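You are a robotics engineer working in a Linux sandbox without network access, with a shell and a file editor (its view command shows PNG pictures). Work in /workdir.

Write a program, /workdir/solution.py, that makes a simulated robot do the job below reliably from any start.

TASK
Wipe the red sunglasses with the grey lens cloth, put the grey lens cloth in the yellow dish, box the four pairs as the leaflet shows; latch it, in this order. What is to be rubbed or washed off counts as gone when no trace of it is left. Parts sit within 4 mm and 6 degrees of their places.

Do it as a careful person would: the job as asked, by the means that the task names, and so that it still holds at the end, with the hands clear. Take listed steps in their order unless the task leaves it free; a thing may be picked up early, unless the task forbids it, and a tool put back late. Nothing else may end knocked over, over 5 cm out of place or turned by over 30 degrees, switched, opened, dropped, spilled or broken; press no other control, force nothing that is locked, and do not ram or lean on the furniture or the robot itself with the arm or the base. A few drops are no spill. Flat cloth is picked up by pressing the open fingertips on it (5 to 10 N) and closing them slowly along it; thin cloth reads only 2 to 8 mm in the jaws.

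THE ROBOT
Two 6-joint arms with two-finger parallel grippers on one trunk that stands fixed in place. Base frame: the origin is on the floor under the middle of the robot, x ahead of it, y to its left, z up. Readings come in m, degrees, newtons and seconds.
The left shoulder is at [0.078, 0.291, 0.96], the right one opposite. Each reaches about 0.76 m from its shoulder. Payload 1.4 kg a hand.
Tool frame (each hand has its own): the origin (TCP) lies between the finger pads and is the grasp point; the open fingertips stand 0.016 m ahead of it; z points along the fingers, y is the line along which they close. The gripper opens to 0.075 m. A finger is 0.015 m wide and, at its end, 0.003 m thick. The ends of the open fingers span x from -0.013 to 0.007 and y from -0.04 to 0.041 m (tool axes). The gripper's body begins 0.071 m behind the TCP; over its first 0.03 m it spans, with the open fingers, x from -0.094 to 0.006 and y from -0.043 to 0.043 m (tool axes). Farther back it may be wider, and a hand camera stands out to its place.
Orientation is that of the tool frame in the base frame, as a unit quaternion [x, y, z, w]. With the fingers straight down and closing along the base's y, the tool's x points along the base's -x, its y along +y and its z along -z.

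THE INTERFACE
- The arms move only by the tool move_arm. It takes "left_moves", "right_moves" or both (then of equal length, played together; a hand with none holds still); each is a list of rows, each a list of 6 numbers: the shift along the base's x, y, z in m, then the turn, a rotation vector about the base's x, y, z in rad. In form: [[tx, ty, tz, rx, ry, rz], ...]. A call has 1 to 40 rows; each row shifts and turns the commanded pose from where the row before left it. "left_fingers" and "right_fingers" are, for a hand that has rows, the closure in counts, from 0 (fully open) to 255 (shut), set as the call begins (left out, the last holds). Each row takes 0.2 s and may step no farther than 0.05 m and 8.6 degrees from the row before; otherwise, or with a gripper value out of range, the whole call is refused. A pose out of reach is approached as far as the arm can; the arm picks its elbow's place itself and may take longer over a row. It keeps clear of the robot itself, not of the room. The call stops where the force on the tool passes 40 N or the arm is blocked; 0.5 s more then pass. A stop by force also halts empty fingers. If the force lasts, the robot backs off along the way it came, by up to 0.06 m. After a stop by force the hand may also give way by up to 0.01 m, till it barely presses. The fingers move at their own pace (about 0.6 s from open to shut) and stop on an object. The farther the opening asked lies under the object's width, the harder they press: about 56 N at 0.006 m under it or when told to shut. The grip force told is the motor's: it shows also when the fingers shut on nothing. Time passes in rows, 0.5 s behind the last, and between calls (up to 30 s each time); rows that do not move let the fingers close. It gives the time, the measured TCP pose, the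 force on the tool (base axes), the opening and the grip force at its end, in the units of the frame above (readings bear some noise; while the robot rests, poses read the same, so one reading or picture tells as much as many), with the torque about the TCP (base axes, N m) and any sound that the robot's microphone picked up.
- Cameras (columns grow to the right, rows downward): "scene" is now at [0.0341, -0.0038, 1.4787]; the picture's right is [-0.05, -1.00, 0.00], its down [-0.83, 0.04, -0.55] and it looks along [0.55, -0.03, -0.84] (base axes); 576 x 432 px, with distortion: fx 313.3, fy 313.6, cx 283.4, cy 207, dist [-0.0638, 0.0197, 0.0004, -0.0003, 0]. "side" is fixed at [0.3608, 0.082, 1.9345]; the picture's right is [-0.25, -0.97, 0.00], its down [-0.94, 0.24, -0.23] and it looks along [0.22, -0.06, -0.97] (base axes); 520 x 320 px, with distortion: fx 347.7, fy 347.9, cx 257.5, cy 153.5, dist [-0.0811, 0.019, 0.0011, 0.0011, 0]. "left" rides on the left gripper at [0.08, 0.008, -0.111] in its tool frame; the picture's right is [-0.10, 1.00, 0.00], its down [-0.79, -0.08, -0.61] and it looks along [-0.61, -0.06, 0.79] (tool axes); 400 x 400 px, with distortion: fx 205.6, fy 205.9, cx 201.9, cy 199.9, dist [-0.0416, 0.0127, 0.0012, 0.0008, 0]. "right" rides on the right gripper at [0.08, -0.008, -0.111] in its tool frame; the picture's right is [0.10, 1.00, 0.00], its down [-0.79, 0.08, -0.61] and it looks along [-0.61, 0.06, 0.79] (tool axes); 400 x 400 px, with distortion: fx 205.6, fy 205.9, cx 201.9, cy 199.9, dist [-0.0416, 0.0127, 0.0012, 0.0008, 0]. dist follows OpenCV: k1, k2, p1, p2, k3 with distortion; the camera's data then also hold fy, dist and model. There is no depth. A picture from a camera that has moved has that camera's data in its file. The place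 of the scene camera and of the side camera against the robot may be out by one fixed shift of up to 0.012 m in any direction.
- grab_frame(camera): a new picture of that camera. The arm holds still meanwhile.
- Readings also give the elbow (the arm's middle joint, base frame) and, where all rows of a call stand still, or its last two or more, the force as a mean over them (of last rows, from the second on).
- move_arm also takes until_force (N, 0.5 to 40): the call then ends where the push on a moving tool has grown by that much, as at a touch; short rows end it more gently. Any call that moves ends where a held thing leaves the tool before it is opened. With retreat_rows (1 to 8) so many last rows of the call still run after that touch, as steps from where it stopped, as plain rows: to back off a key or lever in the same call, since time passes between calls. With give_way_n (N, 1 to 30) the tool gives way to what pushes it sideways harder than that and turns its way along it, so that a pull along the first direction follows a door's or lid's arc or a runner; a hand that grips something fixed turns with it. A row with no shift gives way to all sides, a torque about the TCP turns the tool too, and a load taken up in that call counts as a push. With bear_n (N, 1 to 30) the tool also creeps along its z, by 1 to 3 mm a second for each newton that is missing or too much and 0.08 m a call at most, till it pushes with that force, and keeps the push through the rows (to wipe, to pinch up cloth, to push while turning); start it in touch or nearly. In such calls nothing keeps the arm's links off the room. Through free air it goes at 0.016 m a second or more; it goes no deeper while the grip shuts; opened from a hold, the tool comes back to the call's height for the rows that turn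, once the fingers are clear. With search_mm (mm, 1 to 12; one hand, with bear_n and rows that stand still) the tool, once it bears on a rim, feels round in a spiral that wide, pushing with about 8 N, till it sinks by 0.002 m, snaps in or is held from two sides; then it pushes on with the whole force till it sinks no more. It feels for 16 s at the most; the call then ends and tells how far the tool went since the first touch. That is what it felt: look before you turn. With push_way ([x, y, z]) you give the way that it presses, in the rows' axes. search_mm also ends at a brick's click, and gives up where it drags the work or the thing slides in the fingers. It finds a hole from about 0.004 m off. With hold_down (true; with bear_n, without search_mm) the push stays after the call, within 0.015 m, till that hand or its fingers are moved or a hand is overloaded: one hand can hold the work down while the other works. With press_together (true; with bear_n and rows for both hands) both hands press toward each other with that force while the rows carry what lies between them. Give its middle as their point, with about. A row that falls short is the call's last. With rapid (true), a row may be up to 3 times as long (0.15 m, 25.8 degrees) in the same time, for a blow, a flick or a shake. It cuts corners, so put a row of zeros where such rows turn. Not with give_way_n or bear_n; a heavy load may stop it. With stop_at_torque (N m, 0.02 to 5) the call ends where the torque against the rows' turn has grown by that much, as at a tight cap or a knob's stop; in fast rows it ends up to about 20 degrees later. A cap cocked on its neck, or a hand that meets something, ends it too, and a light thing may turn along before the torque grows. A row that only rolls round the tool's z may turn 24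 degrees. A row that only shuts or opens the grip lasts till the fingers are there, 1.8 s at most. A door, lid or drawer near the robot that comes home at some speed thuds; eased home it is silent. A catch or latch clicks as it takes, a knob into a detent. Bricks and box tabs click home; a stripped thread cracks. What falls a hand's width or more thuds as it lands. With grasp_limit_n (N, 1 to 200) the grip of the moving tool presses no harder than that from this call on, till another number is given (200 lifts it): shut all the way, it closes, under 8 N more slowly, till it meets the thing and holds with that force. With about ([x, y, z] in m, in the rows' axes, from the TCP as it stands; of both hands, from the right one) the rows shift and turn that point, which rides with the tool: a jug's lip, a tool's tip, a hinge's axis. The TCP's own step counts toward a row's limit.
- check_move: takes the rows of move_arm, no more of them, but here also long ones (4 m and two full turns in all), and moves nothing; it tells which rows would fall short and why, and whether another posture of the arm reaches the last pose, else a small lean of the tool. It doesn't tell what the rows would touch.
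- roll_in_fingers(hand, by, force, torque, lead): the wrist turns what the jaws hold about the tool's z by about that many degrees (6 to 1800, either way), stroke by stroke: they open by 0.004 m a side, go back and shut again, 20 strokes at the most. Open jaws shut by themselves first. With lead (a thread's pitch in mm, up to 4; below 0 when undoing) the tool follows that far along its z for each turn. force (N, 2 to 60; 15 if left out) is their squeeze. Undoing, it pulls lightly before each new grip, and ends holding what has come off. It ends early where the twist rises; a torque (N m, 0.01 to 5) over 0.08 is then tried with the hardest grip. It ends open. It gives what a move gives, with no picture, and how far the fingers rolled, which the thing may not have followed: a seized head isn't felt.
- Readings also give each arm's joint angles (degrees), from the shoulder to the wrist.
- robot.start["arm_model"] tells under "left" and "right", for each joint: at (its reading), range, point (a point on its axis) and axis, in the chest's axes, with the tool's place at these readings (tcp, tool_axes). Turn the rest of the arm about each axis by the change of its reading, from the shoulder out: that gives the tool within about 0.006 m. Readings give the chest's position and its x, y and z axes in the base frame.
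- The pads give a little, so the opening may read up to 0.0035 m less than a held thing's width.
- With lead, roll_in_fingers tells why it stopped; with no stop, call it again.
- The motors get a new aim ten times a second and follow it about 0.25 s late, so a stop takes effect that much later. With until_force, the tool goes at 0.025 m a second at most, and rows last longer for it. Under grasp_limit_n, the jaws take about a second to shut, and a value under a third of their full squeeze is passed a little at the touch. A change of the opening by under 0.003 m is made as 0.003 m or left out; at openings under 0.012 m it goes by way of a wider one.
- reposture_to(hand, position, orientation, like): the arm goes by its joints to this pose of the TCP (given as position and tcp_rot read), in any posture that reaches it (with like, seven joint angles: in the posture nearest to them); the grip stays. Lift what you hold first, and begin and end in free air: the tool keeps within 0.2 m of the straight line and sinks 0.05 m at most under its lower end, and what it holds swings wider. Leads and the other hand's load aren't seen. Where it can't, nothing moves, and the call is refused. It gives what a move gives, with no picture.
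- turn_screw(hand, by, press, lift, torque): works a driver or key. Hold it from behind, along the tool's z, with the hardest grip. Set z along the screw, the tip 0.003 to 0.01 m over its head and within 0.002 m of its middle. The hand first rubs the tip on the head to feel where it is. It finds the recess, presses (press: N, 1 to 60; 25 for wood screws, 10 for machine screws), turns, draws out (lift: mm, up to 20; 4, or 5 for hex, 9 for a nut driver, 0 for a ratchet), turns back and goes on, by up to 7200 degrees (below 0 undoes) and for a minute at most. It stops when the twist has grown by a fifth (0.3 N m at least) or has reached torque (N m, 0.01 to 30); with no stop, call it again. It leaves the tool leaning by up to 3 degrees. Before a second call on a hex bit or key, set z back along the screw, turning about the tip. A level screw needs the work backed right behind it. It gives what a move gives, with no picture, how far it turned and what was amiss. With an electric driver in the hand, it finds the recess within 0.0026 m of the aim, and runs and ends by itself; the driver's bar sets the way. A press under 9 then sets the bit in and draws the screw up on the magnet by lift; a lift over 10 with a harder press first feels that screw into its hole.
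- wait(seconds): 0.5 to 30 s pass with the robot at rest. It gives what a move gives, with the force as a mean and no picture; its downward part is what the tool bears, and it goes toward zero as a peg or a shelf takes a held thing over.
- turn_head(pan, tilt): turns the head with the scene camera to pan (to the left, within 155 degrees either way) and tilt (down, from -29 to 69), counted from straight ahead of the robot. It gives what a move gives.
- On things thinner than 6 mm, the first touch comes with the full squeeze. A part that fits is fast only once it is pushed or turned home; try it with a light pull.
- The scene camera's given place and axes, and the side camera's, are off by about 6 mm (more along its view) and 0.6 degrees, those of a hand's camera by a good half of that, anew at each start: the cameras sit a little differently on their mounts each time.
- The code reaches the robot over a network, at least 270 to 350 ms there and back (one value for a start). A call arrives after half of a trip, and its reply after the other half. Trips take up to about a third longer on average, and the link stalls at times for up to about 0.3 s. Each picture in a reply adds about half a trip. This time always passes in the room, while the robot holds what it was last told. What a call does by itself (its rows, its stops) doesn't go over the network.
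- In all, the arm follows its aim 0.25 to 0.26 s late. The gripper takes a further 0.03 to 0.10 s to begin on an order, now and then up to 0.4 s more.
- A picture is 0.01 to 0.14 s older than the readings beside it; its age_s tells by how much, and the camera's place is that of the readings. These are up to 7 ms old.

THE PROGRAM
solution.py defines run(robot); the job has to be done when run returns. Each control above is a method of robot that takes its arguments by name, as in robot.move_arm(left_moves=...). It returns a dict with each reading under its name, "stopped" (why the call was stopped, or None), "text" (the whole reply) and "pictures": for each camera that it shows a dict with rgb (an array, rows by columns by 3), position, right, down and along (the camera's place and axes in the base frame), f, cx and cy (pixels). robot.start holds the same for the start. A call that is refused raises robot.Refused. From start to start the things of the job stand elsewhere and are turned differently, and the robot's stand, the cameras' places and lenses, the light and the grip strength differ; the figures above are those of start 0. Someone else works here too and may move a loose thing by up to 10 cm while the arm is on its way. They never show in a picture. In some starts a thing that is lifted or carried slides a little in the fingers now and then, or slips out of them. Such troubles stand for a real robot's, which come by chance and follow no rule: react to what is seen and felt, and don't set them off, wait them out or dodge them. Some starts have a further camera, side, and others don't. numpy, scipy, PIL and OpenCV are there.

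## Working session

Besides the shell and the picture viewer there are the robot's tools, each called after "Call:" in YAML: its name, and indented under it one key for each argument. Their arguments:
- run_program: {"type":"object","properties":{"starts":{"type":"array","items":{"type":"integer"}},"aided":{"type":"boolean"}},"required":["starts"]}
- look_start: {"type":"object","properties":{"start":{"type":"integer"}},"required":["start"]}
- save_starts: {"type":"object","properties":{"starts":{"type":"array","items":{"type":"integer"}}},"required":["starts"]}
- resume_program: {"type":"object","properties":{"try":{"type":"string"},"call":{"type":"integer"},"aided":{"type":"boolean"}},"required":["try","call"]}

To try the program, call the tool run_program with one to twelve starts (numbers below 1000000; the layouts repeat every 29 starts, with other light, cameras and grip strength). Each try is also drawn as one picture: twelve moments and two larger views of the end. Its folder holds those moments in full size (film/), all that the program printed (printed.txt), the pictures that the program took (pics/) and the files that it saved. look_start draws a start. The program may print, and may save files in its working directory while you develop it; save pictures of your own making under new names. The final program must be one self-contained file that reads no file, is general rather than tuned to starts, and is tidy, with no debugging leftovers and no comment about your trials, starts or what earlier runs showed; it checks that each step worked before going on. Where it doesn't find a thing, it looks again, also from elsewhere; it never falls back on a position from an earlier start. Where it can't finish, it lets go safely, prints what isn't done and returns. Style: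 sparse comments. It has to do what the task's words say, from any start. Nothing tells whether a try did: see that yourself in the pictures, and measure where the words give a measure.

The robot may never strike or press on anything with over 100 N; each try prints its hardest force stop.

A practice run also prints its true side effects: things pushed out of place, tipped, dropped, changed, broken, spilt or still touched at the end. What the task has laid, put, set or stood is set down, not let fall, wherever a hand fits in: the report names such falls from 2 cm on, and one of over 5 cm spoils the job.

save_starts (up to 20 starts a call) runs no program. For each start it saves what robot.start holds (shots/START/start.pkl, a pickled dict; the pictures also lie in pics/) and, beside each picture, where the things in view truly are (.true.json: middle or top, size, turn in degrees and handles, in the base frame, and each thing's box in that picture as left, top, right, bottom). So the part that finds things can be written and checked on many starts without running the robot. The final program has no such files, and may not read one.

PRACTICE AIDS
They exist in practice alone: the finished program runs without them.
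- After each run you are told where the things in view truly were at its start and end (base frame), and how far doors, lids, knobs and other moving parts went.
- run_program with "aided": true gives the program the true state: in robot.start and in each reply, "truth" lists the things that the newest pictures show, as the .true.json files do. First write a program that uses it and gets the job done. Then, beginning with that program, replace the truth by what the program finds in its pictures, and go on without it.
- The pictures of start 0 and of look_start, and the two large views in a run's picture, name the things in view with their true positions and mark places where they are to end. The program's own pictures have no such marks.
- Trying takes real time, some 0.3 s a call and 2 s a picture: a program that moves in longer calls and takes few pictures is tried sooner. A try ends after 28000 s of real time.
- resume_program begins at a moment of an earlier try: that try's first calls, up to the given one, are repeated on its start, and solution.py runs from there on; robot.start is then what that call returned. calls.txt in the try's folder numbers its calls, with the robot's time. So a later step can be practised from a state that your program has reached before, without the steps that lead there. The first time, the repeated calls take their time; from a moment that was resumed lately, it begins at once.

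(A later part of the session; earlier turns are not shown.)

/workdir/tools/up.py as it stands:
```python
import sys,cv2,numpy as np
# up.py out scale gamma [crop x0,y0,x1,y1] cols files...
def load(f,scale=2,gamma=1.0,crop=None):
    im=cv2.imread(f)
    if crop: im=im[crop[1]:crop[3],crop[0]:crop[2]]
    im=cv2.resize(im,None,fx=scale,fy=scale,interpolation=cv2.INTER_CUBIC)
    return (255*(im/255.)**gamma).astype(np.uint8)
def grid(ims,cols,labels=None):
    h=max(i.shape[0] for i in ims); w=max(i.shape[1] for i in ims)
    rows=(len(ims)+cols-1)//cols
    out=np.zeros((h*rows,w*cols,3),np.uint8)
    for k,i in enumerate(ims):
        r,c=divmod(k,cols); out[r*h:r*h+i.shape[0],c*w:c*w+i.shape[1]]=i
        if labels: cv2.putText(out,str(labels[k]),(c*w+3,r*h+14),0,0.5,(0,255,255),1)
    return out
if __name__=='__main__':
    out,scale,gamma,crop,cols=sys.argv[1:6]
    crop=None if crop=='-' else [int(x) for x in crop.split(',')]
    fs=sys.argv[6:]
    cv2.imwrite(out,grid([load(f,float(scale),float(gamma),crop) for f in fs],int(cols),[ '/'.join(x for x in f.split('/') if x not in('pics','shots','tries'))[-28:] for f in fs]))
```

```bash
cd /workdir && grep -v creep runs/042_start0/out.txt | cut -c1-260 | head -110
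```

```text
box scan [ 0.474 -0.008  0.75  -0.02 ] 0.082994945
mount 75 [  82.7   10.  -116.2]
5 scene 248/0.85 box 199/244 surprise [-13.8  10.3 -21.2] [ 2.3  6.  -0. ] box [ 0.4698 -0.0067  0.7444 -0.0185]
mount 89 [  82.8    9.8 -116.2]
7 scene 195/0.82 box 161/201 surprise [-0.2  1.5 -0.7] [0.6 0.3 0.4] box [ 0.4684 -0.007   0.7443 -0.0143]
9 scene 182/0.93 box 127/136 surprise [-3.  -5.3  6.4] [-0.8 -0.2 -0.1] box [ 0.4649 -0.0063  0.7515 -0.0095]
9 spot 1/0.10 TRIES 2 green rel box [68.1 97.6 -1.1] [ -2.4   1.5 -32.8] folds [0. 0.] | TRUE(0) [ -61. -195.   23.] yaw 0.0 tilt 0 folds [0.0, 0.0]
9 spot 172/0.85 orange rel box [-64.4 366.1   0. ] [ 0. -0.  0.] folds [-0. -0.] | TRUE(0) [-64. 365.  22.] yaw 0.0 tilt 0 folds [0.0, 0.0]
9 spot 1/0.12 white rel box [ 72. 104.  -0.] [ -0.    0.  -14.8] folds [0. 0.] | TRUE(0) [ -61. -370.   23.] yaw 0.0 tilt 0 folds [0.0, 0.0]
9 spot 165/0.85 red rel box [-61.2 194.7  -0. ] [0.  0.  0.2] folds [1. 0.] | TRUE(0) [-61. 195.  23.] yaw 0.0 tilt 0 folds [0.0, 0.0]
mount 61 [  78.4   -6.8 -112.6]
11 scene 245/0.84 box 200/245 surprise [-13.    2.3   4.8] [ 1.5 -1.3 -2.6] box [0.4763 0.0004 0.7551 0.0119]
mount 95 [  78.7   -6.4 -113.7]
13 scene 182/0.79 box 146/191 surprise [-0.2  3.1 -2.9] [-0.5 -0.5  0.2] box [0.4785 0.0017 0.7547 0.0145]
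15 scene 158/0.95 box 104/110 surprise [2.1 2.7 2.5] [ 0.2 -0.8 -0.2] box [0.4775 0.0022 0.7551 0.0092]
15 spot 125/0.64 green rel box [ -60.7 -194.2    0. ] [-0.  0. -0.] folds [-1.  1.] | TRUE(0) [ -61. -195.   23.] yaw 0.0 tilt 0 folds [0.0, 0.0]
15 spot 178/0.91 white rel box [ -60.8 -370.5    0. ] [-0.  0. -0.] folds [ 0. -1.] | TRUE(0) [ -61. -370.   23.] yaw 0.0 tilt 0 folds [0.0, 0.0]
== state step1 call 16
18 scene 151/0.88 box 108/126 surprise [ 2.1 -1.3 -1.1] [-0.1 -0.2  0. ] box [0.4784 0.003  0.7546 0.0115]
18 near 94/0.75 green rel box [ -60.9 -194.8    0. ] [-0.   0.  -0.1] folds [-0. -0.] | TRUE(0) [ -61. -195.   23.] yaw 0.0 tilt 0 folds [0.0, 0.0]
grasp 30 [0. 0. 0.]
20 scene 34/0.97 box 0/0 surprise [ 1.2 -0.1  1.5] [ 0.  -0.  -0.1] box [0.478  0.0028 0.7566 0.0102]
20 last 89/0.60 green rel box [ -61.2 -192.2   -1.7] [ 0.1 -0.  -0. ] folds [-1. -1.] | TRUE(0) [ -61. -195.   23.] yaw 0.0 tilt 0 folds [0.0, 0.0]
grasp err [-0.1  0.1  0.3] mm [ 0.1  0.2 -0.1] deg
width 0.0028
24 scene 42/0.95 box 0/0 surprise [ 0.4 -0.4 -0.7] [ 0.   0.  -0.1] box [0.4778 0.0026 0.7563 0.0093]
24 held 72/0.76 green rel box [ -58.7 -192.4   61.2] [ 0.  -4.8  0.1] folds [-0. -0.] | TRUE(0) [ -60. -195.   83.] yaw 0.0 tilt 5 folds [0.0, 0.0]
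   in hand change [ 1.9 -0.8 -0.3] mm [-0.1  4.9 -0.2] deg
27 inspect 138/0.80 green rel box [-153.5   47.1  374.8] [ 50.  -75.2  43.2] folds [-1.  0.] | TRUE(0) [-166.   30.  374.] yaw 60.0 tilt 86 folds [-0.0, 0.0]
     [ 6.9 -0.9  6.1] mm [ 1.1 -0.8 -0.5] deg
pushed [-2.2 -0.6  2.4] mm [-0.3 -0.2 -0.2] deg [-1.1 -0.1  1.9] [ 0.2 -0.3  2.5]
31 inspect 122/0.72 green rel box [-153.6   49.4  372.1] [ 51.4 -74.1  44.1] folds [-1. 88.] | TRUE(0) [-165.   30.  371.] yaw 60.0 tilt 86 folds [-0.0, 88.5]
     [-0.1  2.3 -2.8] mm [0.  0.7 1.7] deg
pushed [ 1.5 -0.1  6.3] mm [-0.9 -1.3  0.3] deg [ 4.  -0.4  3.6] [-0.2 -1.3  0.6]
35 inspect 106/0.70 green rel box [-156.8   52.6  374.8] [ 52.8 -75.1  45.6] folds [83. 88.] | TRUE(0) [-168.   32.  372.] yaw 61.0 tilt 87 folds [83.5, 88.5]
     [-3.3  3.2  2.8] mm [ 0.8 -1.3  1.6] deg
== state folded_green call 38
40 scene 182/0.75 box 142/203 surprise [ 0.6  0.1 -1.4] [-0.1 -0.1  0.2] box [0.4777 0.0024 0.7554 0.0089]
40 held 52/0.58 green rel box [ -20.6 -169.    86.3] [1.4 0.4 0.1] folds [83. 88.] | TRUE(0) [ -21. -170.  108.] yaw 0.0 tilt 0 folds [83.5, 88.5]
   in hand change [-0.2  0.4 -0.2] mm [-1.8  0.1 -0.2] deg
tilt 13
42 scene 143/0.66 box 129/192 surprise [-0.3  0.   0.2] [-0. -0.  0.] box [0.4778 0.0023 0.7557 0.0101]
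44 scene 132/0.65 box 120/185 surprise [-0.3  0.1 -0.1] [-0. -0.  0.] box [0.4779 0.0022 0.7559 0.0107]
above [-0.2 -0.4  0.3]
down [-0.7  0.4  2.6]
56 scene 198/0.90 box 167/190 surprise [0.3 0.  0.1] [ 0.  -0.1 -0. ] box [0.4779 0.0023 0.7558 0.0114]
56 stowed 78/0.62 green rel box [64.3 -1.3  6.2] [ 0.1 -1.8 -1. ] folds [84. 87.] | TRUE(0) [63. -1. 29.] yaw -1.0 tilt 0 folds [83.5, 88.5]
   off [ 2.1 -1.3  0.6] [ 0.1 -1.8 -1. ]
== state step4 call 57
59 scene 59/0.97 box 13/15 surprise [0.9 2.1 0.3] [ 0.1 -0.1  0.2] box [0.4786 0.0019 0.7559 0.0098]
59 near 141/0.93 orange rel box [-63.2 364.9   0.1] [ 0.   0.  -0.1] folds [-0. -1.] | TRUE(0) [-64. 365.  22.] yaw 0.0 tilt 0 folds [0.0, 0.0]
grasp 24 [0. 0. 0.]
61 scene 46/0.90 box 0/0 surprise [ 0.1  0.5 -0.3] [-0.2  0.3  0.1] box [0.4783 0.002  0.7567 0.0106]
61 last 131/0.91 orange rel box [-63.5 368.3  -0.6] [-0.   0.   0.2] folds [-0.  0.] | TRUE(0) [-64. 365.  22.] yaw 0.0 tilt 0 folds [0.0, 0.0]
grasp err [-0.8  0.3  0.7] mm [0.3 0.  0. ] deg
width 0.0028
70 scene 27/0.75 box 0/0 surprise [ 0.3  0.1 -1. ] [ 0.1 -0.  -0. ] box [0.4782 0.0022 0.7561 0.011 ]
70 held 66/0.67 orange rel box [-68.1 365.7  59.7] [-0.4 -2.3 -0.2] folds [-1.  0.] | TRUE(0) [-68. 364.  81.] yaw 1.0 tilt 4 folds [1.0, 0.0]
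   in hand change [ 3.6  0.2 -0. ] mm [0.3 3.4 0.3] deg
73 inspect 147/0.78 orange rel box [-161.   -44.4  363.3] [-52.6 -75.2 -43.3] folds [ 1. -1.] | TRUE(0) [-167.  -25.  367.] yaw -62.0 tilt 88 folds [1.0, -0.0]
     [-5.   0.4 -5.7] mm [-3.   0.1  0.6] deg
pushed [ 1.6 -0.4  5. ] mm [ 0.5 -0.4 -0.1] deg [ 4.3 -0.4  3. ] [ 0.6  0.4 -0.4]
77 inspect 121/0.66 orange rel box [-161.2  -45.9  362.6] [-53.2 -76.6 -43. ] folds [ 2. 88.] | TRUE(0) [-168.  -26.  367.] yaw -63.0 tilt 88 folds [1.1, 88.5]
     [-0.2 -1.5 -0.6] mm [-1.2 -1.   0.1] deg
pushed [-1.5  0.6  2.5] mm [ 0.2 -0.4  0.2] deg [-0.2  0.4  2.1] [0.5 0.1 0.6]
81 inspect 120/0.68 orange rel box [-161.9  -44.4  360.3] [-53.3 -76.  -42.2] folds [83. 88.] | TRUE(0) [-167.  -26.  364.] yaw -62.0 tilt 88 folds [83.4, 88.5]
     [-0.8  1.4 -2.4] mm [-0.1  0.9  0.4] deg
== state folded_orange call 84
86 scene 132/0.64 box 99/172 surprise [-0.1 -1.7  1.1] [-0.2  0.  -0.3] box [0.4783 0.0029 0.7569 0.0096]
86 held 56/0.72 orange rel box [-26.9 171.7  87.4] [0.2 1.1 0.2] folds [83. 87.] | TRUE(0) [-26. 172. 110.] yaw 1.0 tilt 2 folds [83.4, 88.5]
   in hand change [ 0.  -0.4 -1. ] mm [ 0.1  0.  -0.3] deg
tilt 0
88 scene 150/0.64 box 150/216 surprise [-0.3 -0.1  0.3] [-0.   0.1 -0. ] box [0.4886 0.0087 0.7567 0.026 ] DOUBT 0.004 False
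95 scene 109/0.50 box 108/207 surprise [-0.7  0.3 -1.6] [ 0.1  0.2 -0. ] box [0.4942 0.0112 0.757  0.03  ] DOUBT 0.004 False
above [-14.6   1.7  -0.8]
down [-15.5   1.5  -0.7]
above [-14.2   1.1  -0.6]
down [-14.6   0.7   0.7]
above [-13.5   0.7  -0.8]
down [-13.5   1.3   0.6]
above [-11.8   1.   -0.9]
down [-12.2   1.1   0.4]
SETBACK 119 the orange pair doesn't go down into its slot ['line 1301, in box_pair', 'line 1244, in stow', 'line 1258, in set_down']
123 scene 35/0.95 box 0/0 surprise [ 0.1 -0.  -0.1] [-0.1 -0.   0.1] box [0.4942 0.0112 0.7569 0.0302]
123 held 52/0.63 orange rel box [-72.4 362.   61. ] [-0.4 -0.2 -0.7] folds [80. 86.] | TRUE(0) [-69. 369.  82.] yaw 1.0 tilt 2 folds [80.3, 87.5]
   in hand change [-0.4  0.3 -0.7] mm [0.3 0.  0.1] deg
box scan [ 0.484 -0.01   0.75   0.   ] 0.15463333
131 scene 216/0.70 box 206/248 surprise [-0.6 -3.5  0.7] [-0.1 -0.1 -0.3] box [0.4927 0.0033 0.7566 0.0281]
134 scene 38/0.61 box 1/15 surprise [-0.8 -0.1  0.4] [-0.   0.1 -0.1] box [0.4926 0.0035 0.7571 0.027 ]
134 near 149/0.90 orange rel box [-63.9 367.1   0.1] [ 0.   0.1 -2.6] folds [81. 88.] | TRUE(0) [-64. 369.  22.] yaw -1.0 tilt 0 folds [81.1, 87.7]
grasp 24 [0. 0. 0.]
136 scene 48/0.92 box 0/0 surprise [-0.7  0.  -0.3] [-0.   0.1  0. ] box [0.4928 0.0036 0.7569 0.0272]
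136 last 124/0.80 orange rel box [-64.4 370.7   0.3] [ 0.   0.1 -2.8] folds [81. 88.] | TRUE(0) [-64. 369.  22.] yaw -1.0 tilt 0 folds [81.1, 87.7]
grasp err [0.9 0.1 0.5] mm [ 0.9  0.1 -0.1] deg
width 0.0136
SETBACK 144 the bridge of the orange pair wasn't caught ['line 1298, in box_pair', 'line 1024, in take', 'line 1003, in seize']
box scan [ 0.484 -0.01   0.75   0.02 ] 0.16909064
150 scene 217/0.71 box 207/249 surprise [-0.6 -1.9  0.2] [-0.1  0.  -0.2] box [0.4909 0.0011 0.7568 0.0254]
153 scene 26/0.46 box 5/11 surprise [-0.8 -0.   0.1] [ 0.   0.1 -0.1] box [0.4909 0.0013 0.7571 0.025 ]
153 near 148/0.87 orange rel box [-58.6 368.1   0.1] [ 0.   0.  -3.9] folds [81. 88.] | TRUE(0) [-60. 368.  22.] yaw -3.0 tilt 0 folds [81.2, 88.5]
grasp 24 [0. 0. 0.]
155 scene 46/0.88 box 0/0 surprise [-0.4 -0.  -0.1] [-0.   0.1  0. ] box [0.4909 0.0012 0.757  0.0249]
155 last 124/0.81 orange rel box [-59.4 370.3   0.2] [ 0.  0. -4.] folds [81. 88.] | TRUE(0) [-60. 368.  22.] yaw -3.0 tilt 0 folds [81.2, 88.5]
grasp err [0.6 0.3 0.9] mm [ 0.7 -0.3 -0. ] deg
width 0.0133
SETBACK 160 the bridge of the orange pair wasn't caught ['line 1298, in box_pair', 'line 1024, in take', 'line 1003, in seize']
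box scan [ 0.484 -0.01   0.75   0.02 ] 0.14769012
166 scene 216/0.70 box 209/250 surprise [-0.5 -1.3  0.2] [-0.1  0.  -0.1] box [0.4904 0.0004 0.7569 0.0218]
169 scene 22/0.39 box 4/10 surprise [-0.4 -0.1 -0.4] [ 0.   0.1 -0.1] box [0.4904 0.0004 0.7569 0.0218]
169 near 151/0.87 orange rel box [-53.4 366.8   0.1] [-0.  0. -2.] folds [81. 88.] | TRUE(0) [-56. 367.  22.] yaw -1.0 tilt 0 folds [80.8, 88.5]
```

```bash
cd /workdir && cat src/d_scene.py src/e_pair.py
```

```text
class Scene:
    """Kalman filter over the box, the board under it and the errors of both arms."""

    def __init__(self, arms):
        self.arms, n = arms, len(arms[0].flaw)
        self.part = {arm.side: slice(7 + i * n, 7 + (i + 1) * n) for i, arm in enumerate(arms)}
        self.x, self.cov = np.zeros(7 + 2 * n), np.eye(7 + 2 * n)
        self.shut = False

    def assume(self, indices, values, spreads):
        self.x[indices] = values
        self.cov[indices, :] = self.cov[:, indices] = 0
        self.cov[indices, indices] = np.square(spreads)

    @property
    def box(self):
        return flat(self.x[:4])

    @property
    def board(self):
        return flat(self.x[[4, 5, 2, 6]])

    def update(self, arm, view):
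        """Takes in a picture of a hand's camera; the box is sought farther off if it isn't where it was."""
        for doubt in (0.0003, 0.004, 0.012):
            self.match(arm, view, doubt)
            if not view.box_missed:
                break

    def match(self, arm, view, doubt):
        prior, A = self.cov.copy(), np.zeros((13, len(self.x)))
        prior[[0, 1, 3], [0, 1, 3]] += np.square([doubt, doubt, 6 * doubt])
        A[:6, self.part[arm.side]] = arm.flaws(arm.q)
        A[6:, :7] = np.eye(7)
        mean = A @ self.x
        cov = A @ prior @ A.T + np.diag([0.0004] * 3 + [0.002] * 3 + [1e-5] * 7) ** 2
        board = board_edges(apply(inv(self.board), view.pose[:3, 3]))
        box = shut_edges(apply(inv(self.box), view.pose[:3, 3])) if self.shut else BOX_EDGES
        blocks = np.array([[-0.095, -0.086, 0.002, 0.095, 0.086, 0.057]]) if self.shut else BOX_WALLS

        def camera(x):
            return displaced(arm.reading, x) @ arm.mount

        def world(x):
            return np.r_[moved(flat(x[6:10]), box), moved(flat(x[[10, 11, 8, 12]]), board)]

        def model(x):
            return moved(inv(camera(x)), world(x))

        def visible(x):
            T = inv(flat(x[6:10]))
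            points, eye = apply(T, world(x)[:, :3]), apply(T, camera(x)[:3, 3])
            clear = in_sight(points, eye, blocks)
            clear[:len(box)] &= norm(eye[:2]) < max(0.24, 1.8 * eye[2])
            return clear

        start = likeliest(view, model, mean, cov, visible(mean))
        fit = Fit(view, model, mean, cov, (8, 5, 3, 2), start, visible)
        gain = prior @ A.T @ np.linalg.inv(cov)
        good, shown = fit.good[:len(box)].sum(), fit.shown[:len(box)].sum()
        view.box_seen = good >= 20 and good > (0.42 + 8 * doubt) * shown
        view.box_missed = shown >= 45 and not view.box_seen
        if fit.count >= 15 and fit.share > 0.45 and not view.box_missed:
            self.x = self.x + gain @ (fit.x - mean)
            self.cov = prior - gain @ (cov - fit.cov) @ gain.T
            view.pose = camera(fit.x)
            for each in self.arms:
                each.flaw = self.x[self.part[each.side]]
        else:
            view.pose = camera(mean)
        fit.edges, fit.surprise, fit.box = model(fit.x), fit.x - mean, (good, shown)  #D
        view.fit, view.doubt = fit, doubt  #D

    def register(self, view):
        """Corrects the place of a fixed camera by the box and the board that it shows."""
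        board = board_edges(apply(inv(self.board), view.pose[:3, 3]))
        edges = np.r_[moved(self.box, BOX_EDGES), moved(self.board, board)]
        shown = in_sight(apply(inv(self.box), edges[:, :3]), apply(inv(self.box), view.pose[:3, 3]), BOX_WALLS)
        mean, cov, given = np.zeros(6), np.diag([0.01, 0.01, 0.012, 0.01, 0.01, 0.01]) ** 2, view.pose

        def model(x):
            return moved(inv(given @ nudge(x)), edges[shown])

        fit = Fit(view, model, mean, cov, (4, 3, 2), likeliest(view, model, mean, cov, True))
        view.pose = given @ nudge(fit.x)
        fit.edges = model(fit.x); view.fit = fit  #D


def mask(view, points):
    """Shuts out the part of the picture that these points, in the base frame, span."""
    points = apply(inv(view.pose), points)
    if (points[:, 2] > 0.02).all():
        cv2.fillConvexPoly(view.free, cv2.convexHull(np.round(view.project(points)).astype(np.int32)), 0)


def corners(block):
    return np.array([[x, y, z] for x in block[0::3] for y in block[1::3] for z in block[2::3]])


def mask_gripper(view, mount, width):
    T = inv(mount)
    body = np.array([[x, y, z] for x in (-0.09, 0.01) for y in (-0.062, 0.062) for z in (-0.056, -0.09)])
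    parts = [body] + [(np.r_[FINGER_BACK, FINGER_FIN] + [0, width / 2, 0]) * [1, s, 1] for s in (-1, 1)]
    for points in parts:
        hull = cv2.convexHull(np.round(view.project(apply(T, points))).astype(np.int32))
        cv2.fillConvexPoly(view.free, hull, 0)
    view.free[int(view.project(apply(T, [0, 0, -0.085]))[1]):] = 0
    view.free = cv2.erode(view.free, np.ones((5, 5), np.uint8))


def fit_mount(view, arm):
    """The camera's true place on the gripper, from the outline of the open fingers."""
    given, edges = inv(arm.reading) @ view.pose, finger_edges(arm.width)
    mean, cov = np.zeros(6), np.diag([0.0025, 0.0025, 0.004, 0.004, 0.004, 0.004]) ** 2

    def model(x):
        return moved(inv(given @ nudge(x)), edges)

    fit = Fit(view, model, mean, cov, (4, 3, 2), likeliest(view, model, mean, cov, True))
    return given @ nudge(fit.x), fit.count


def tube(points, thick, tall):
    """Rows of middle, half span, half thickness and half height along a bent rod."""
    points = np.array(points, float)
    ones = np.ones(len(points) - 1)
    return np.c_[(points[1:] + points[:-1]) / 2, np.diff(points, axis=0) / 2, thick * ones, tall * ones] / 1000


def rim_line(shape, count=28):
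    y0, z0, wide, high, square, skew, taper, flatten = shape["rim"]
    angle = np.linspace(0, 2 * np.pi, count + 1)
    c, s = np.cos(angle), np.sin(angle)
    r = (np.abs(c) ** (square + flatten * s) + np.abs(s) ** (square + flatten * s)) ** (-1 / (square + flatten * s))
    y, z = y0 + (wide + taper * r * s) * r * c + skew * r * s, z0 + high * r * s
    front, slope, bow, lean = shape["wrap"]
    return np.c_[front + slope * y / 50 + bow * (y / 50) ** 2 + lean * r * s, y, z]


def frame_tubes(shape, folds):
    """The front and both temples; folds are the angles of the temple on the -y and the +y side."""
    rim, (thick, brow) = rim_line(shape), shape["gauge"]
    gauge = thick + brow * np.clip((rim[1:, 2] + rim[:-1, 2] - 50) / 34, 0, 1)
    x, low, high, bar = shape["bridge"]
    rows = [tube(np.linspace([x, -7, z], [x, 7, z], 4), bar, bar) for z in (low, high)]
    rows += [tube(rim * [1, s, 1], gauge, gauge) for s in (-1, 1)]
    hinge, bend, tip = np.reshape(shape["temple"], (3, 3))
    line = np.r_[np.linspace([4, 0, 0], bend, 17), np.linspace(bend, tip, 7)[1:]]
    for s, fold in zip((-1, 1), folds):
        rows.append(tube((hinge + line @ rot(-UP * fold).T) * [1, s, 1], np.r_[[1.1] * 16, [1.7] * 6], np.linspace(2.9, 1.8, 22)))
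    return np.concatenate(rows)


def outline(tubes, T, tone):
    """The two edges that each tube shows to a camera in whose frame the tubes have the pose T."""
    along, size = unit(tubes[:, 3:6]), tubes[:, [6, 6, 7]]
    across = unit(np.cross(along, tubes[:, :3] - inv(T)[:3, 3]))
    out, tones = size * unit(size * across), np.tile(tone, (len(tubes), 1))
    return moved(T, np.r_[np.c_[tubes[:, :3] + out, along, -across, tones], np.c_[tubes[:, :3] - out, along, across, tones]])


def uncovered(view, edges, tubes, T):
    """Which edges have none of the tubes right beside them in the picture."""
    at = view.project(edges[:, :3])
    probe = at - 1.5 * unit(view.project(edges[:, :3] + 0.001 * edges[:, 6:9]) - at)
    a, b = (view.project(apply(T, tubes[:, :3] + s * tubes[:, 3:6])) for s in (-1, 1))
    sides = view.project(outline(tubes, T, UP)[:, :3]).reshape(2, -1, 2)
    way = probe[:, None] - a
    s = np.clip((way * (b - a)).sum(-1) / (((b - a) ** 2).sum(-1) + 1e-9), 0, 1)
    distance = np.linalg.norm(way - s[..., None] * (b - a), axis=-1)
    return (distance > np.linalg.norm(sides[0] - sides[1], axis=1) / 2).all(1)


def stain(view, colour, size=31):
    """Where the picture is of this colour against its surroundings."""
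    around = cv2.medianBlur(view.rgb.astype(np.uint8), size)
    level = np.log(view.rgb + 8) - np.log(around + 8.0)
    chroma = level[..., [0, 2]] - level[..., 1:2]
    if colour == "white":
        return (level.min(-1) > 0.1) & (level[..., 1] > 0.2) & (np.abs(chroma).max(-1) < 0.25)
    a, b = HUES[colour]
    return chroma @ [a, b] - 2 * np.abs(chroma @ [-b, a]) > 0.12


def scan(view, marks, centre, spans, step=0.008):
    """The level pose (x, y, z, yaw) near centre that lays coloured marks best on their colours, and its mean miss."""
    maps = {c: cv2.distanceTransform((~stain(view, c)).astype(np.uint8), cv2.DIST_L2, 3) for c in marks}
    T = inv(view.pose).astype(np.float32)

    def mesh(spans, step):
        axes = [np.arange(-span, span + 1e-6, pace) for span, pace in zip(spans, (step, step, 10 * step))]
        return np.stack(np.meshgrid(axes[0], axes[1], [0], axes[2]), -1).reshape(-1, 4)

    def misses(poses, cap):
        total = []
        for colour, points in marks.items():
            spot = np.exp(1j * poses[:, 3:]) * (points[:, 0] + 1j * points[:, 1])
            world = np.stack([spot.real, spot.imag, 0 * spot.real + points[:, 2]], -1) + poses[:, None, :3]
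            pixels = view.project(world.astype(np.float32) @ T[:3, :3].T + T[:3, 3])
            total.append(np.where(sample(view.free, pixels) > 0.99, np.minimum(sample(maps[colour], pixels) / cap, 1), 0.6))
        return np.concatenate(total, axis=1).mean(1)

    poses = np.array([centre])
    for spans, step, cap in ((spans, step, 8), ((step, step, 10 * step), step / 4, 3)):
        poses = (poses[:6, None] + mesh(spans, step)).reshape(-1, 4)
        cost = np.concatenate([misses(poses[i:i + 4000], cap) for i in range(0, len(poses), 4000)])
        poses = poses[np.argsort(cost)]
    return poses[0], cost.min()


def box_marks():
    return {colour: np.array([[x + 0.008, y, BOX_FLOOR] for y in np.linspace(-0.036, 0.036, 5)]
                             + [[x + dx, y, BOX_TOP] for dx in (-0.01, 0.01) for y in (-0.085, 0.085)])
            for colour, x in SLOTS.items()}


def dish_middle(view, height):
    """The middle of the yellow dish, if all of it shows."""
    r, g, b = np.moveaxis(view.rgb + 8, -1, 0)
    yellow = cv2.morphologyEx(((g > 1.7 * b) & (g > 0.8 * r) & (g < 1.1 * r)).astype(np.uint8), cv2.MORPH_OPEN, np.ones((3, 3)))
    for contour in sorted(cv2.findContours(yellow, cv2.RETR_EXTERNAL, cv2.CHAIN_APPROX_NONE)[0], key=cv2.contourArea)[::-1]:
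        points = view.on_plane(contour[:, 0], height + 0.012)[:, :2].astype(np.float32)
        middle, size, _ = cv2.minAreaRect(points)
        if np.allclose(sorted(size), [0.16, 0.19], atol=0.03) and cv2.contourArea(points) > 0.02:
            return np.r_[middle, height]


def clasp_is_shut(view, box):
    def model(x):
        return moved(inv(view.pose) @ box @ shift(*x[:3]), clasp_edges(x[3]))

    fit = Fit(view, model, np.zeros(4), np.diag([0.0007, 0.002, 0.0007, 0.1]) ** 2, (6, 4, 3, 2))
    view.fit = fit; fit.edges = model(fit.x)  #D
    return fit.count >= 14 and fit.x[3] < np.radians(4)


def lens_points(y, z):
    return np.stack([-0.009 + 0.012 * np.abs(y) + 1.68 * y * y, y, z], -1)


def lens_map():
    """Points over the red pair's front, a millimetre apart, and which of them lie well inside the rims."""
    y, z = np.meshgrid(np.arange(-75, 76), np.arange(46))
    inside = np.zeros(y.shape, np.uint8)
    for s in (-1, 1):
        cv2.fillPoly(inside, [np.round(rim_line(SHAPES["red"])[:, 1:] * [s, 1] + [75, 0]).astype(np.int32)], 1)
    return lens_points(y / 1000, z / 1000), ndimage.distance_transform_edt(inside) > 4.5


# Spreads of a pair's shift, turn and two folds about a guess.
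LYING = [0.004, 0.004, 0.0005, 0.003, 0.003, 0.04, 0.03, 0.03]
SEATED = [0.003, 0.003, 0.001, 0.01, 0.08, 0.04, 0.03, 0.03]
SEIZED = [0.002, 0.002, 0.002, 0.04, 0.06, 0.03, 0.03, 0.03]
HELD = [0.0005, 0.002, 0.002, 0.05, 0.006, 0.01, 0.03, 0.03]
OFFERED = [0.004, 0.004, 0.004, 0.045, 0.045, 0.045, 0.1, 0.1]
LOOSE = [0.006, 0.008, 0.005, 0.15, 0.1, 0.1, 0.1, 0.1]


class Pair:
    """A pair of sunglasses: where it stands or how it is held, and how far its temples are folded."""

    def __init__(self, colour):
        self.colour, self.shape = colour, SHAPES[colour]
        self.pose, self.home, self.in_hand, self.boxed_by, self.folds = None, None, None, None, np.zeros(2)
        self.bridge = np.array([self.shape["bridge"][0], 0, self.shape["bridge"][2]]) / 1000
        self.opening = -2 * self.bridge[0]

    def tubes(self):
        return frame_tubes(self.shape, self.folds)

    def swung(self, T):
        """A turn about the bridge."""
        return pose(self.bridge) @ T @ pose(-self.bridge)

    def grasp(self, side, pitch, height=0.003):
        return hand(self.bridge + [0, side * 0.006, height], -side * 90, pitch)

    def locate(self, view, guess, spreads, box=None, folds=None):
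        """The fit near the guess or, failing that, farther off; None if the pair doesn't show there."""
        best = None
        for wide, margin in ((spreads, 1), (np.maximum(spreads, LOOSE), 1.2)):
            for angles in [self.folds] if folds is None else folds:
                fit = self.fit(view, guess, angles, wide, box)
                fit.tries = 1 + (margin > 1)  #D
                if best is None or fit.count > margin * best.count:
                    best = fit
                view.fit = best  #D
                if best.share > 0.58 and best.count >= 25:
                    return best
        return best if best.share > 0.43 and best.count >= 25 else None

    def fit(self, view, guess, folds, spreads, box):
        """Fits the pose, as a nudge about the bridge, and both folds."""
        mean, cov, tone = np.r_[np.zeros(6), folds], np.diag(spreads) ** 2, TONES[self.colour]

        def place(x):
            return guess @ self.swung(nudge(x))

        def model(x):
            return outline(frame_tubes(self.shape, x[6:]), inv(view.pose) @ place(x), tone)

        def visible(x):
            edges = model(x)
            clear = uncovered(view, edges, frame_tubes(self.shape, x[6:]), inv(view.pose) @ place(x))
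            if box is not None:
                T = inv(box) @ view.pose
                clear &= in_sight(apply(T, edges[:, :3]), T[:3, 3], BOX_WALLS)
            return clear

        fit = Fit(view, model, mean, cov, (6, 4, 3, 2), likeliest(view, model, mean, cov, visible(mean)), visible)
        fit.pose, fit.folds = place(fit.x), fit.x[6:]
        fit.edges = model(fit.x)  #D
        return fit
```

```bash
cd /workdir && cat tools/calls.py; python3 tools/calls.py 042_start0 84 100 'sunglasses box' 'sunglasses box lid' 2>&1 | cut -c1-250; ls runs/042_start0/film | head -20
```

```text
from lib import *
run,a,b=sys.argv[1],int(sys.argv[2]),int(sys.argv[3]); names=sys.argv[4:]
log=pickle.load(open(f'/workdir/runs/{run}/log.pkl','rb'))
for e in log:
    if a<=e['n']<=b:
        k=e.get('args',{}); s='left' if 'left_moves' in k else 'right'
        o='%d %s'%(e['n'],e['call'])
        if e['call']=='move_arm':
            R=np.array(k[s+'_moves']); o+=' %s n=%d d=%s %s f=%s pos %s F %s w %.4f q %s'%(s,len(R),mm(R[:,:3].sum(0)),np.degrees(R[:,3:].sum(0)).round(1),k.get(s+'_fingers'),mm(e[s+'_position']),e[s+'_contact_force'],e[s+'_grip_width'],np.array(e[s+'_joint angles'])[JOINTS].round())
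        for t in e.get('truth') or []:
            if t['name'] in names: o+=' | %s %s %s %s'%(t['name'].split()[-1],t.get('centre'),t.get('yaw'),t.get('now',t.get('tilt')))
        print(o)
84 move_arm left n=10 d=[  34.6   85.6 -109.4] [29.4 49.6 14.4] f=None pos [ 323.9   69.6 1033.5] F [-3.4, -0.4, -2.6] w 0.0024 q [ 26. -14. 119.  37.  42. -82.] | box [0.487, 0.0, 0.769] -90.0 0 | lid [0.623, 0.0, 0.877] None 100.0
85 move_arm left n=13 d=[ 136.   101.8 -150.3] [31.1 24.8 26.8] f=None pos [458.3 171.9 884.6] F [-4.9, 0.7, -1.4] w 0.0024 q [ 14.  30.  88.  54.  68. -75.] | box [0.487, 0.0, 0.769] -90.0 0 | lid [0.623, 0.0, 0.877] None 100.0
86 grab_frame | box [0.487, 0.0, 0.769] -90.0 0 | lid [0.623, 0.0, 0.877] None 100.0
87 move_arm left n=13 d=[  27.1 -184.   -58. ] [-3.1 -2.3 -2.9] f=None pos [486.9  -7.7 835.1] F [-2.9, 1.3, -0.2] w 0.0028 q [ 34.  53.  61.  49.  71. -56.] | box [0.487, 0.0, 0.769] -90.0 0 | lid [0.623, 0.0, 0.877] None 100.0
88 grab_frame | box [0.487, 0.0, 0.769] -90.0 0 | lid [0.623, 0.0, 0.877] None 100.0
89 move_arm left n=7 d=[ 11.1   6.1 -14.9] [0.1 2.9 2.8] f=None pos [494.8  -4.4 826.5] F [-8.6, 4.7, 2.7] w 0.0028 q [ 32.  57.  56.  52.  69. -56.] | box [0.487, 0.0, 0.769] -90.0 0 | lid [0.623, 0.0, 0.877] None 100.0
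90 move_arm left n=4 d=[ 7.2 -1.2 -4.5] [ 1.5 -3.1  0.5] f=None pos [493.6  -3.6 813.5] F [-2.8, 0.4, 1.1] w 0.0024 q [ 32.  58.  56.  52.  70. -56.] | box [0.487, 0.0, 0.769] -90.0 0 | lid [0.623, 0.0, 0.877] None 100.0
91 move_arm left n=4 d=[12.  -3.9 42.7] [-3.7 -4.  -1.9] f=None pos [494.5  -3.2 816.4] F [-3.2, 1.4, -2.5] w 0.0024 q [ 32.  58.  56.  52.  69. -56.] | box [0.487, 0.0, 0.769] -90.0 0 | lid [0.623, 0.0, 0.877] None 100.0
92 move_arm left n=4 d=[-1.9 -1.7 -0.5] [ 1.3 -0.5  0.5] f=None pos [494.2  -3.9 816.3] F [-0.6, -1.4, -1.0] w 0.0024 q [ 32.  58.  56.  52.  70. -56.] | box [0.488, 0.0, 0.769] -90.0 0 | lid [0.624, 0.0, 0.877] None 100.0
93 move_arm left n=4 d=[1.3 1.7 0.4] [-1.4  0.8  0.2] f=None pos [494.7  -3.4 816.3] F [-2.1, -0.1, -1.8] w 0.0024 q [ 32.  58.  56.  52.  69. -56.] | box [0.488, 0.0, 0.769] -90.0 0 | lid [0.624, 0.0, 0.877] None 100.0
94 move_arm left n=4 d=[-1.2 -1.8 -0.2] [ 1.3 -0.9 -0.1] f=None pos [494.3  -3.9 816.4] F [0.5, -2.1, -1.6] w 0.0024 q [ 32.  58.  56.  52.  70. -56.] | box [0.488, 0.0, 0.769] -90.0 0 | lid [0.624, 0.0, 0.877] None 100.0
95 grab_frame | box [0.488, 0.0, 0.769] -90.0 0 | lid [0.624, 0.0, 0.877] None 100.0
96 move_arm left n=5 d=[ -1.5  10.1 -48.7] [ 0.9  3.9 -0.2] f=None pos [495.3  -2.  809. ] F [-5.6, 1.5, 2.2] w 0.0024 q [ 32.  59.  56.  51.  69. -56.] | box [0.488, 0.0, 0.769] -90.0 0 | lid [0.624, 0.0, 0.877] None 100.0
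97 move_arm left n=5 d=[ 6.  -1.2 21.4] [-0.8 -2.   0.9] f=None pos [496.2  -1.9 810.4] F [-2.3, -0.5, 0.0] w 0.0024 q [ 32.  59.  56.  51.  69. -56.] | box [0.489, 0.0, 0.769] -90.0 0 | lid [0.625, 0.0, 0.877] None 100.0
98 move_arm left n=5 d=[-0.3 -1.6  0.6] [-1.   0.2 -1. ] f=None pos [497.5  -1.9 810.7] F [-3.4, -0.2, 0.0] w 0.0024 q [ 32.  59.  56.  51.  68. -56.] | box [0.49, 0.0, 0.769] -90.0 0 | lid [0.626, 0.001, 0.877] None 100.0
99 move_arm left n=4 d=[-3.3 -2.6 -0.9] [1.5 0.  2.1] f=None pos [496.9  -2.3 811. ] F [-3.1, 1.4, 1.0] w 0.0024 q [ 32.  59.  56.  51.  69. -56.] | box [0.49, 0.0, 0.769] -90.0 0 | lid [0.626, 0.001, 0.877] None 100.0
100 move_arm left n=5 d=[3.1 2.8 0.9] [-1.5  0.  -2.1] f=None pos [498.1  -1.4 810.7] F [-6.9, 2.1, -1.5] w 0.0024 q [ 32.  59.  56.  51.  69. -56.] | box [0.49, 0.0, 0.769] -90.0 0 | lid [0.626, 0.001, 0.877] None 100.0
00_0s.png
01_16s.png
02_40s.png
03_68s.png
04_99s.png
05_128s.png
06_170s.png
07_219s.png
08_272s.png
09_327s.png
10_392s.png
11_429s.png
```

```bash
cd /workdir && python3 tools/up.py /tmp/a.png 1 1 - 2 runs/042_start0/f0088_scene.jpg runs/042_start0/f0095_scene.jpg; cat tools/lib.py; cat src/b_view.py; ls tools
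```

```text
import sys,pickle,json,glob
sys.path.insert(0,'/workdir/tools')
for _f in sorted(glob.glob('/workdir/src/?_*.py')): exec(compile(open(_f).read(),_f,'exec'))
from up import grid
np.set_printoptions(precision=4,suppress=True,linewidth=200)
def mm(v): return (np.asarray(v)*1000).round(1)
def fmt(e): return '%s mm %s deg'%(mm(e[:3]),np.degrees(e[3:6]).round(2))
class Fake:
    def __init__(s,start):
        s.start=start
        if 'arm_model' not in start: s.start=dict(start,arm_model=pickle.load(open('/workdir/shots/0/start.pkl','rb'))['arm_model'])
def frames(run):
    log=pickle.load(open(f'/workdir/runs/{run}/log.pkl','rb')); last=None; truth={}
    for e in log:
        if 'left_position' in e: last=e
        for t in e.get('truth') or []: truth[t['name']]=dict(t,n=e['n'])
        for c,p in (e.get('pictures') or {}).items():
            yield dict(n=e['n'],cam=c,pic=p,read=last,start=log[0],truth=dict(truth))
def canvas(rgb,s=2,g=0.7):
    im=cv2.resize(np.clip(rgb,0,255).astype(np.uint8)[:,:,::-1],None,fx=s,fy=s,interpolation=cv2.INTER_CUBIC)
    return (255*(im/255.)**g).astype(np.uint8)
def dots(im,uv,s=2,col=(0,255,0),r=0):
    for u,v in np.reshape(uv,(-1,2)):
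        if np.isfinite(u+v) and abs(u)+abs(v)<1e4: cv2.circle(im,(int((u+.5)*s),int((v+.5)*s)),r,col,-1)
class U(pickle.Unpickler):
    def persistent_load(s,n): return globals()[n]
def state(path): return U(open('/workdir/runs/'+path,'rb')).load()[1]


class View:
    """A picture with its lens; poses passed in are those of a thing in the camera's frame."""

    def __init__(self, picture):
        axes = np.array([picture["right"], picture["down"], picture["along"]]).T
        self.pose = pose(picture["position"], Rotation.from_matrix(axes).as_matrix())
        self.focal = np.array([picture["f"], picture.get("fy", picture["f"])])
        self.centre = np.array([picture["cx"], picture["cy"]])
        self.dist = np.array(picture.get("dist", np.zeros(5)), float)
        self.rgb = cv2.GaussianBlur(np.asarray(picture["rgb"], np.float32), (0, 0), 0.6)
        self.free = np.ones(self.rgb.shape[:2], np.float32)

    def project(self, points):
        depth = np.maximum(points[..., 2], 0.01)
        x, y = np.clip(points[..., 0] / depth, -2, 2), np.clip(points[..., 1] / depth, -2, 2)
        k1, k2, p1, p2, k3 = self.dist
        r = x * x + y * y
        s = 1 + r * (k1 + r * (k2 + r * k3))
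        bent = np.stack([x * s + 2 * p1 * x * y + p2 * (r + 2 * x * x), y * s + p1 * (r + 2 * y * y) + 2 * p2 * x * y], -1)
        return bent * self.focal + self.centre

    def rays(self, pixels):
        flat = ((np.asarray(pixels, float) - self.centre) / self.focal).reshape(-1, 1, 2)
        flat = cv2.undistortPoints(flat, np.eye(3), self.dist)[:, 0]
        return np.c_[flat, np.ones(len(flat))]

    def on_plane(self, pixels, height):
        rays = self.rays(pixels) @ self.pose[:3, :3].T
        return self.pose[:3, 3] + rays * (height - self.pose[2, 3]) / rays[:, 2:]


def sample(image, pixels):
    flat = np.asarray(pixels, np.float32).reshape(-1, pixels.shape[-2], 2)
    values = cv2.remap(image, flat[..., 0], flat[..., 1], cv2.INTER_LINEAR)
    return values.reshape(pixels.shape[:-1] + image.shape[2:])


def unit(v):
    return v / (np.linalg.norm(v, axis=-1, keepdims=True) + 1e-12)


def nudge(v):
    return pose(v[:3], rot(v[3:6]))


def flat(v):
    return shift(*v[:3]) @ pose(R=rot(UP * v[3]))


def strip(a, b, inward, tone, count):
    """Rows of point, direction, inward direction and colour weights along a straight edge."""
    a, b = np.array(a, float), np.array(b, float)
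    s = (np.arange(count)[:, None] + 0.8) / (count + 0.6)
    return np.c_[a + s * (b - a), np.tile(np.r_[unit(b - a), inward, tone], (count, 1))]


def moved(T, edges):
    return np.c_[apply(T, edges[:, :3]), edges[:, 3:6] @ T[:3, :3].T, edges[:, 6:9] @ T[:3, :3].T, edges[:, 9:]]


def in_sight(points, eye, blocks):
    way = eye - points
    t = (blocks.reshape(1, -1, 2, 3) - (points + 0.0005 * unit(way))[:, None, None]) / (way[:, None, None] + 1e-12)
    enter, leave = t.min(2).max(-1), t.max(2).min(-1)
    return ~((enter < leave) & (leave > 0) & (enter < 1)).any(1)


def find_edges(view, edges, reach, masked=True):
    """Searches across each edge for the step up into its colour."""
    at = view.project(edges[:, :3])
    along = unit(view.project(edges[:, :3] + 0.001 * edges[:, 3:6]) - at)
    normal = np.c_[-along[:, 1], along[:, 0]]
    normal *= np.sign(((view.project(edges[:, :3] + 0.001 * edges[:, 6:9]) - at) * normal).sum(1))[:, None]
    offsets = np.arange(-reach - 1.5, reach + 1.6, 0.5)
    pixels = at[:, None] + offsets[:, None] * normal[:, None]
    level = (sample(view.rgb, pixels) * edges[:, None, 9:12]).sum(-1)
    free = sample(view.free if masked else np.ones_like(view.free), pixels) > 0.99
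    step, offsets = (level[:, 4:] - level[:, :-4]) * (free[:, 4:] & free[:, :-4]), offsets[2:-2]
    peaks = step[:, 1:-1] * ((step[:, 1:-1] >= step[:, :-2]) & (step[:, 1:-1] >= step[:, 2:]))
    k = 1 + (peaks * (1 - 0.4 * (offsets[1:-1] / reach) ** 2)).argmax(1)
    a, b, c = (step[np.arange(len(k)), k + i] for i in (-1, 0, 1))
    offset = offsets[k] + 0.25 * (a - c) / np.minimum(a - 2 * b + c, -1e-6)
    shown = free[:, free.shape[1] // 2] & (edges[:, 2] > 0.02)
    found = shown & (b > 5) & (b >= np.maximum(a, c)) & (np.minimum(a, c) > 0)
    return shown, found, at + offset[:, None] * normal, normal


class Fit:
    """Robust fit of the numbers that place a model's edges, under a Gaussian prior."""

    def __init__(self, view, model, mean, cov, reaches, start=None, visible=None, masked=True):
        x, info = np.array(mean if start is None else start, float), np.linalg.inv(cov)
        for reach in reaches:
            edges = model(x)
            shown, found, target, normal = find_edges(view, edges, reach, masked)
            if visible:
                shown &= visible(x)
            found &= shown

            def misfit(x):
                return ((view.project(model(x)[found, :3]) - target[found]) * normal[found]).sum(1)

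            r = misfit(x)
            J = np.array([(misfit(x + 1e-5 * e) - r) / 1e-5 for e in np.eye(len(x))]).T
            step = np.zeros(len(x))
            for scale in np.geomspace(reach / 2, reach / 4, 6):
                weighted = J.T / (1 + ((r + J @ step) / scale) ** 2) ** 2
                step = -np.linalg.solve(weighted @ J + info, weighted @ r + info @ (x - mean))
            x = x + step
        self.x, self.cov, self.shown = x, np.linalg.inv(weighted @ J + info), shown
        self.good = found.copy()
        self.good[found] = np.abs(r + J @ step) < 1
        self.count, self.share = self.good.sum(), self.good.sum() / max(shown.sum(), 1)


def likeliest(view, model, mean, cov, shown):
    """A start for a fit: draws from the prior, bred toward the most contrast along the edges."""
    edges = model(mean)
    shown = shown & (sample(view.free, view.project(edges[:, :3])) > 0.5) & (edges[:, 2] > 0.02)
    if not shown.any():
        return mean
    edges, root = edges[shown], np.linalg.cholesky(cov)
    at = view.project(edges[:, :3])
    inward = unit(view.project(edges[:, :3] + 0.001 * edges[:, 6:9]) - at)
    J = np.array([(view.project(model(mean + 0.01 * e)[shown, :3]) - at) / 0.01 for e in root.T])
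    random = np.random.default_rng(0)
    draws = np.r_[np.zeros((1, len(mean))), random.normal(size=(3000, len(mean)))]
    for blur in (4, 3, 2, 1.5):
        image = cv2.GaussianBlur(view.rgb, (0, 0), blur)
        pixels = at + np.tensordot(draws, J, 1)
        step = ((sample(image, pixels + blur * inward) - sample(image, pixels - blur * inward)) * edges[:, 9:]).sum(-1)
        score = (np.clip(step / 20, -0.3, 1) * sample(view.free, pixels)).sum(1) - 0.1 * (draws ** 2).sum(1)
        best = draws[np.argsort(-score)[:40]]
        a, b, c = best[random.integers(40, size=(3, 800))]
        draws = np.r_[best, a + 0.5 * (b - c)]
    return mean + root @ best[0]
boxcal.py
boxcal2.py
calls.py
cam.py
clasp.py
ed.py
findtest.py
fine.py
fingercal.py
foldik.py
gl0.py
glfit.py
jerr.py
kin.py
kincal.py
lag.py
lagfit.py
layers.py
leaf0.py
leaf1.py
leaf2.py
leaf3.py
leaf4.py
lib.py
lidik.py
meet.py
meet2.py
plot.py
prints.py
reach.py
replay.py
scenetest.py
seat.py
t.py
truths.py
up.py
```

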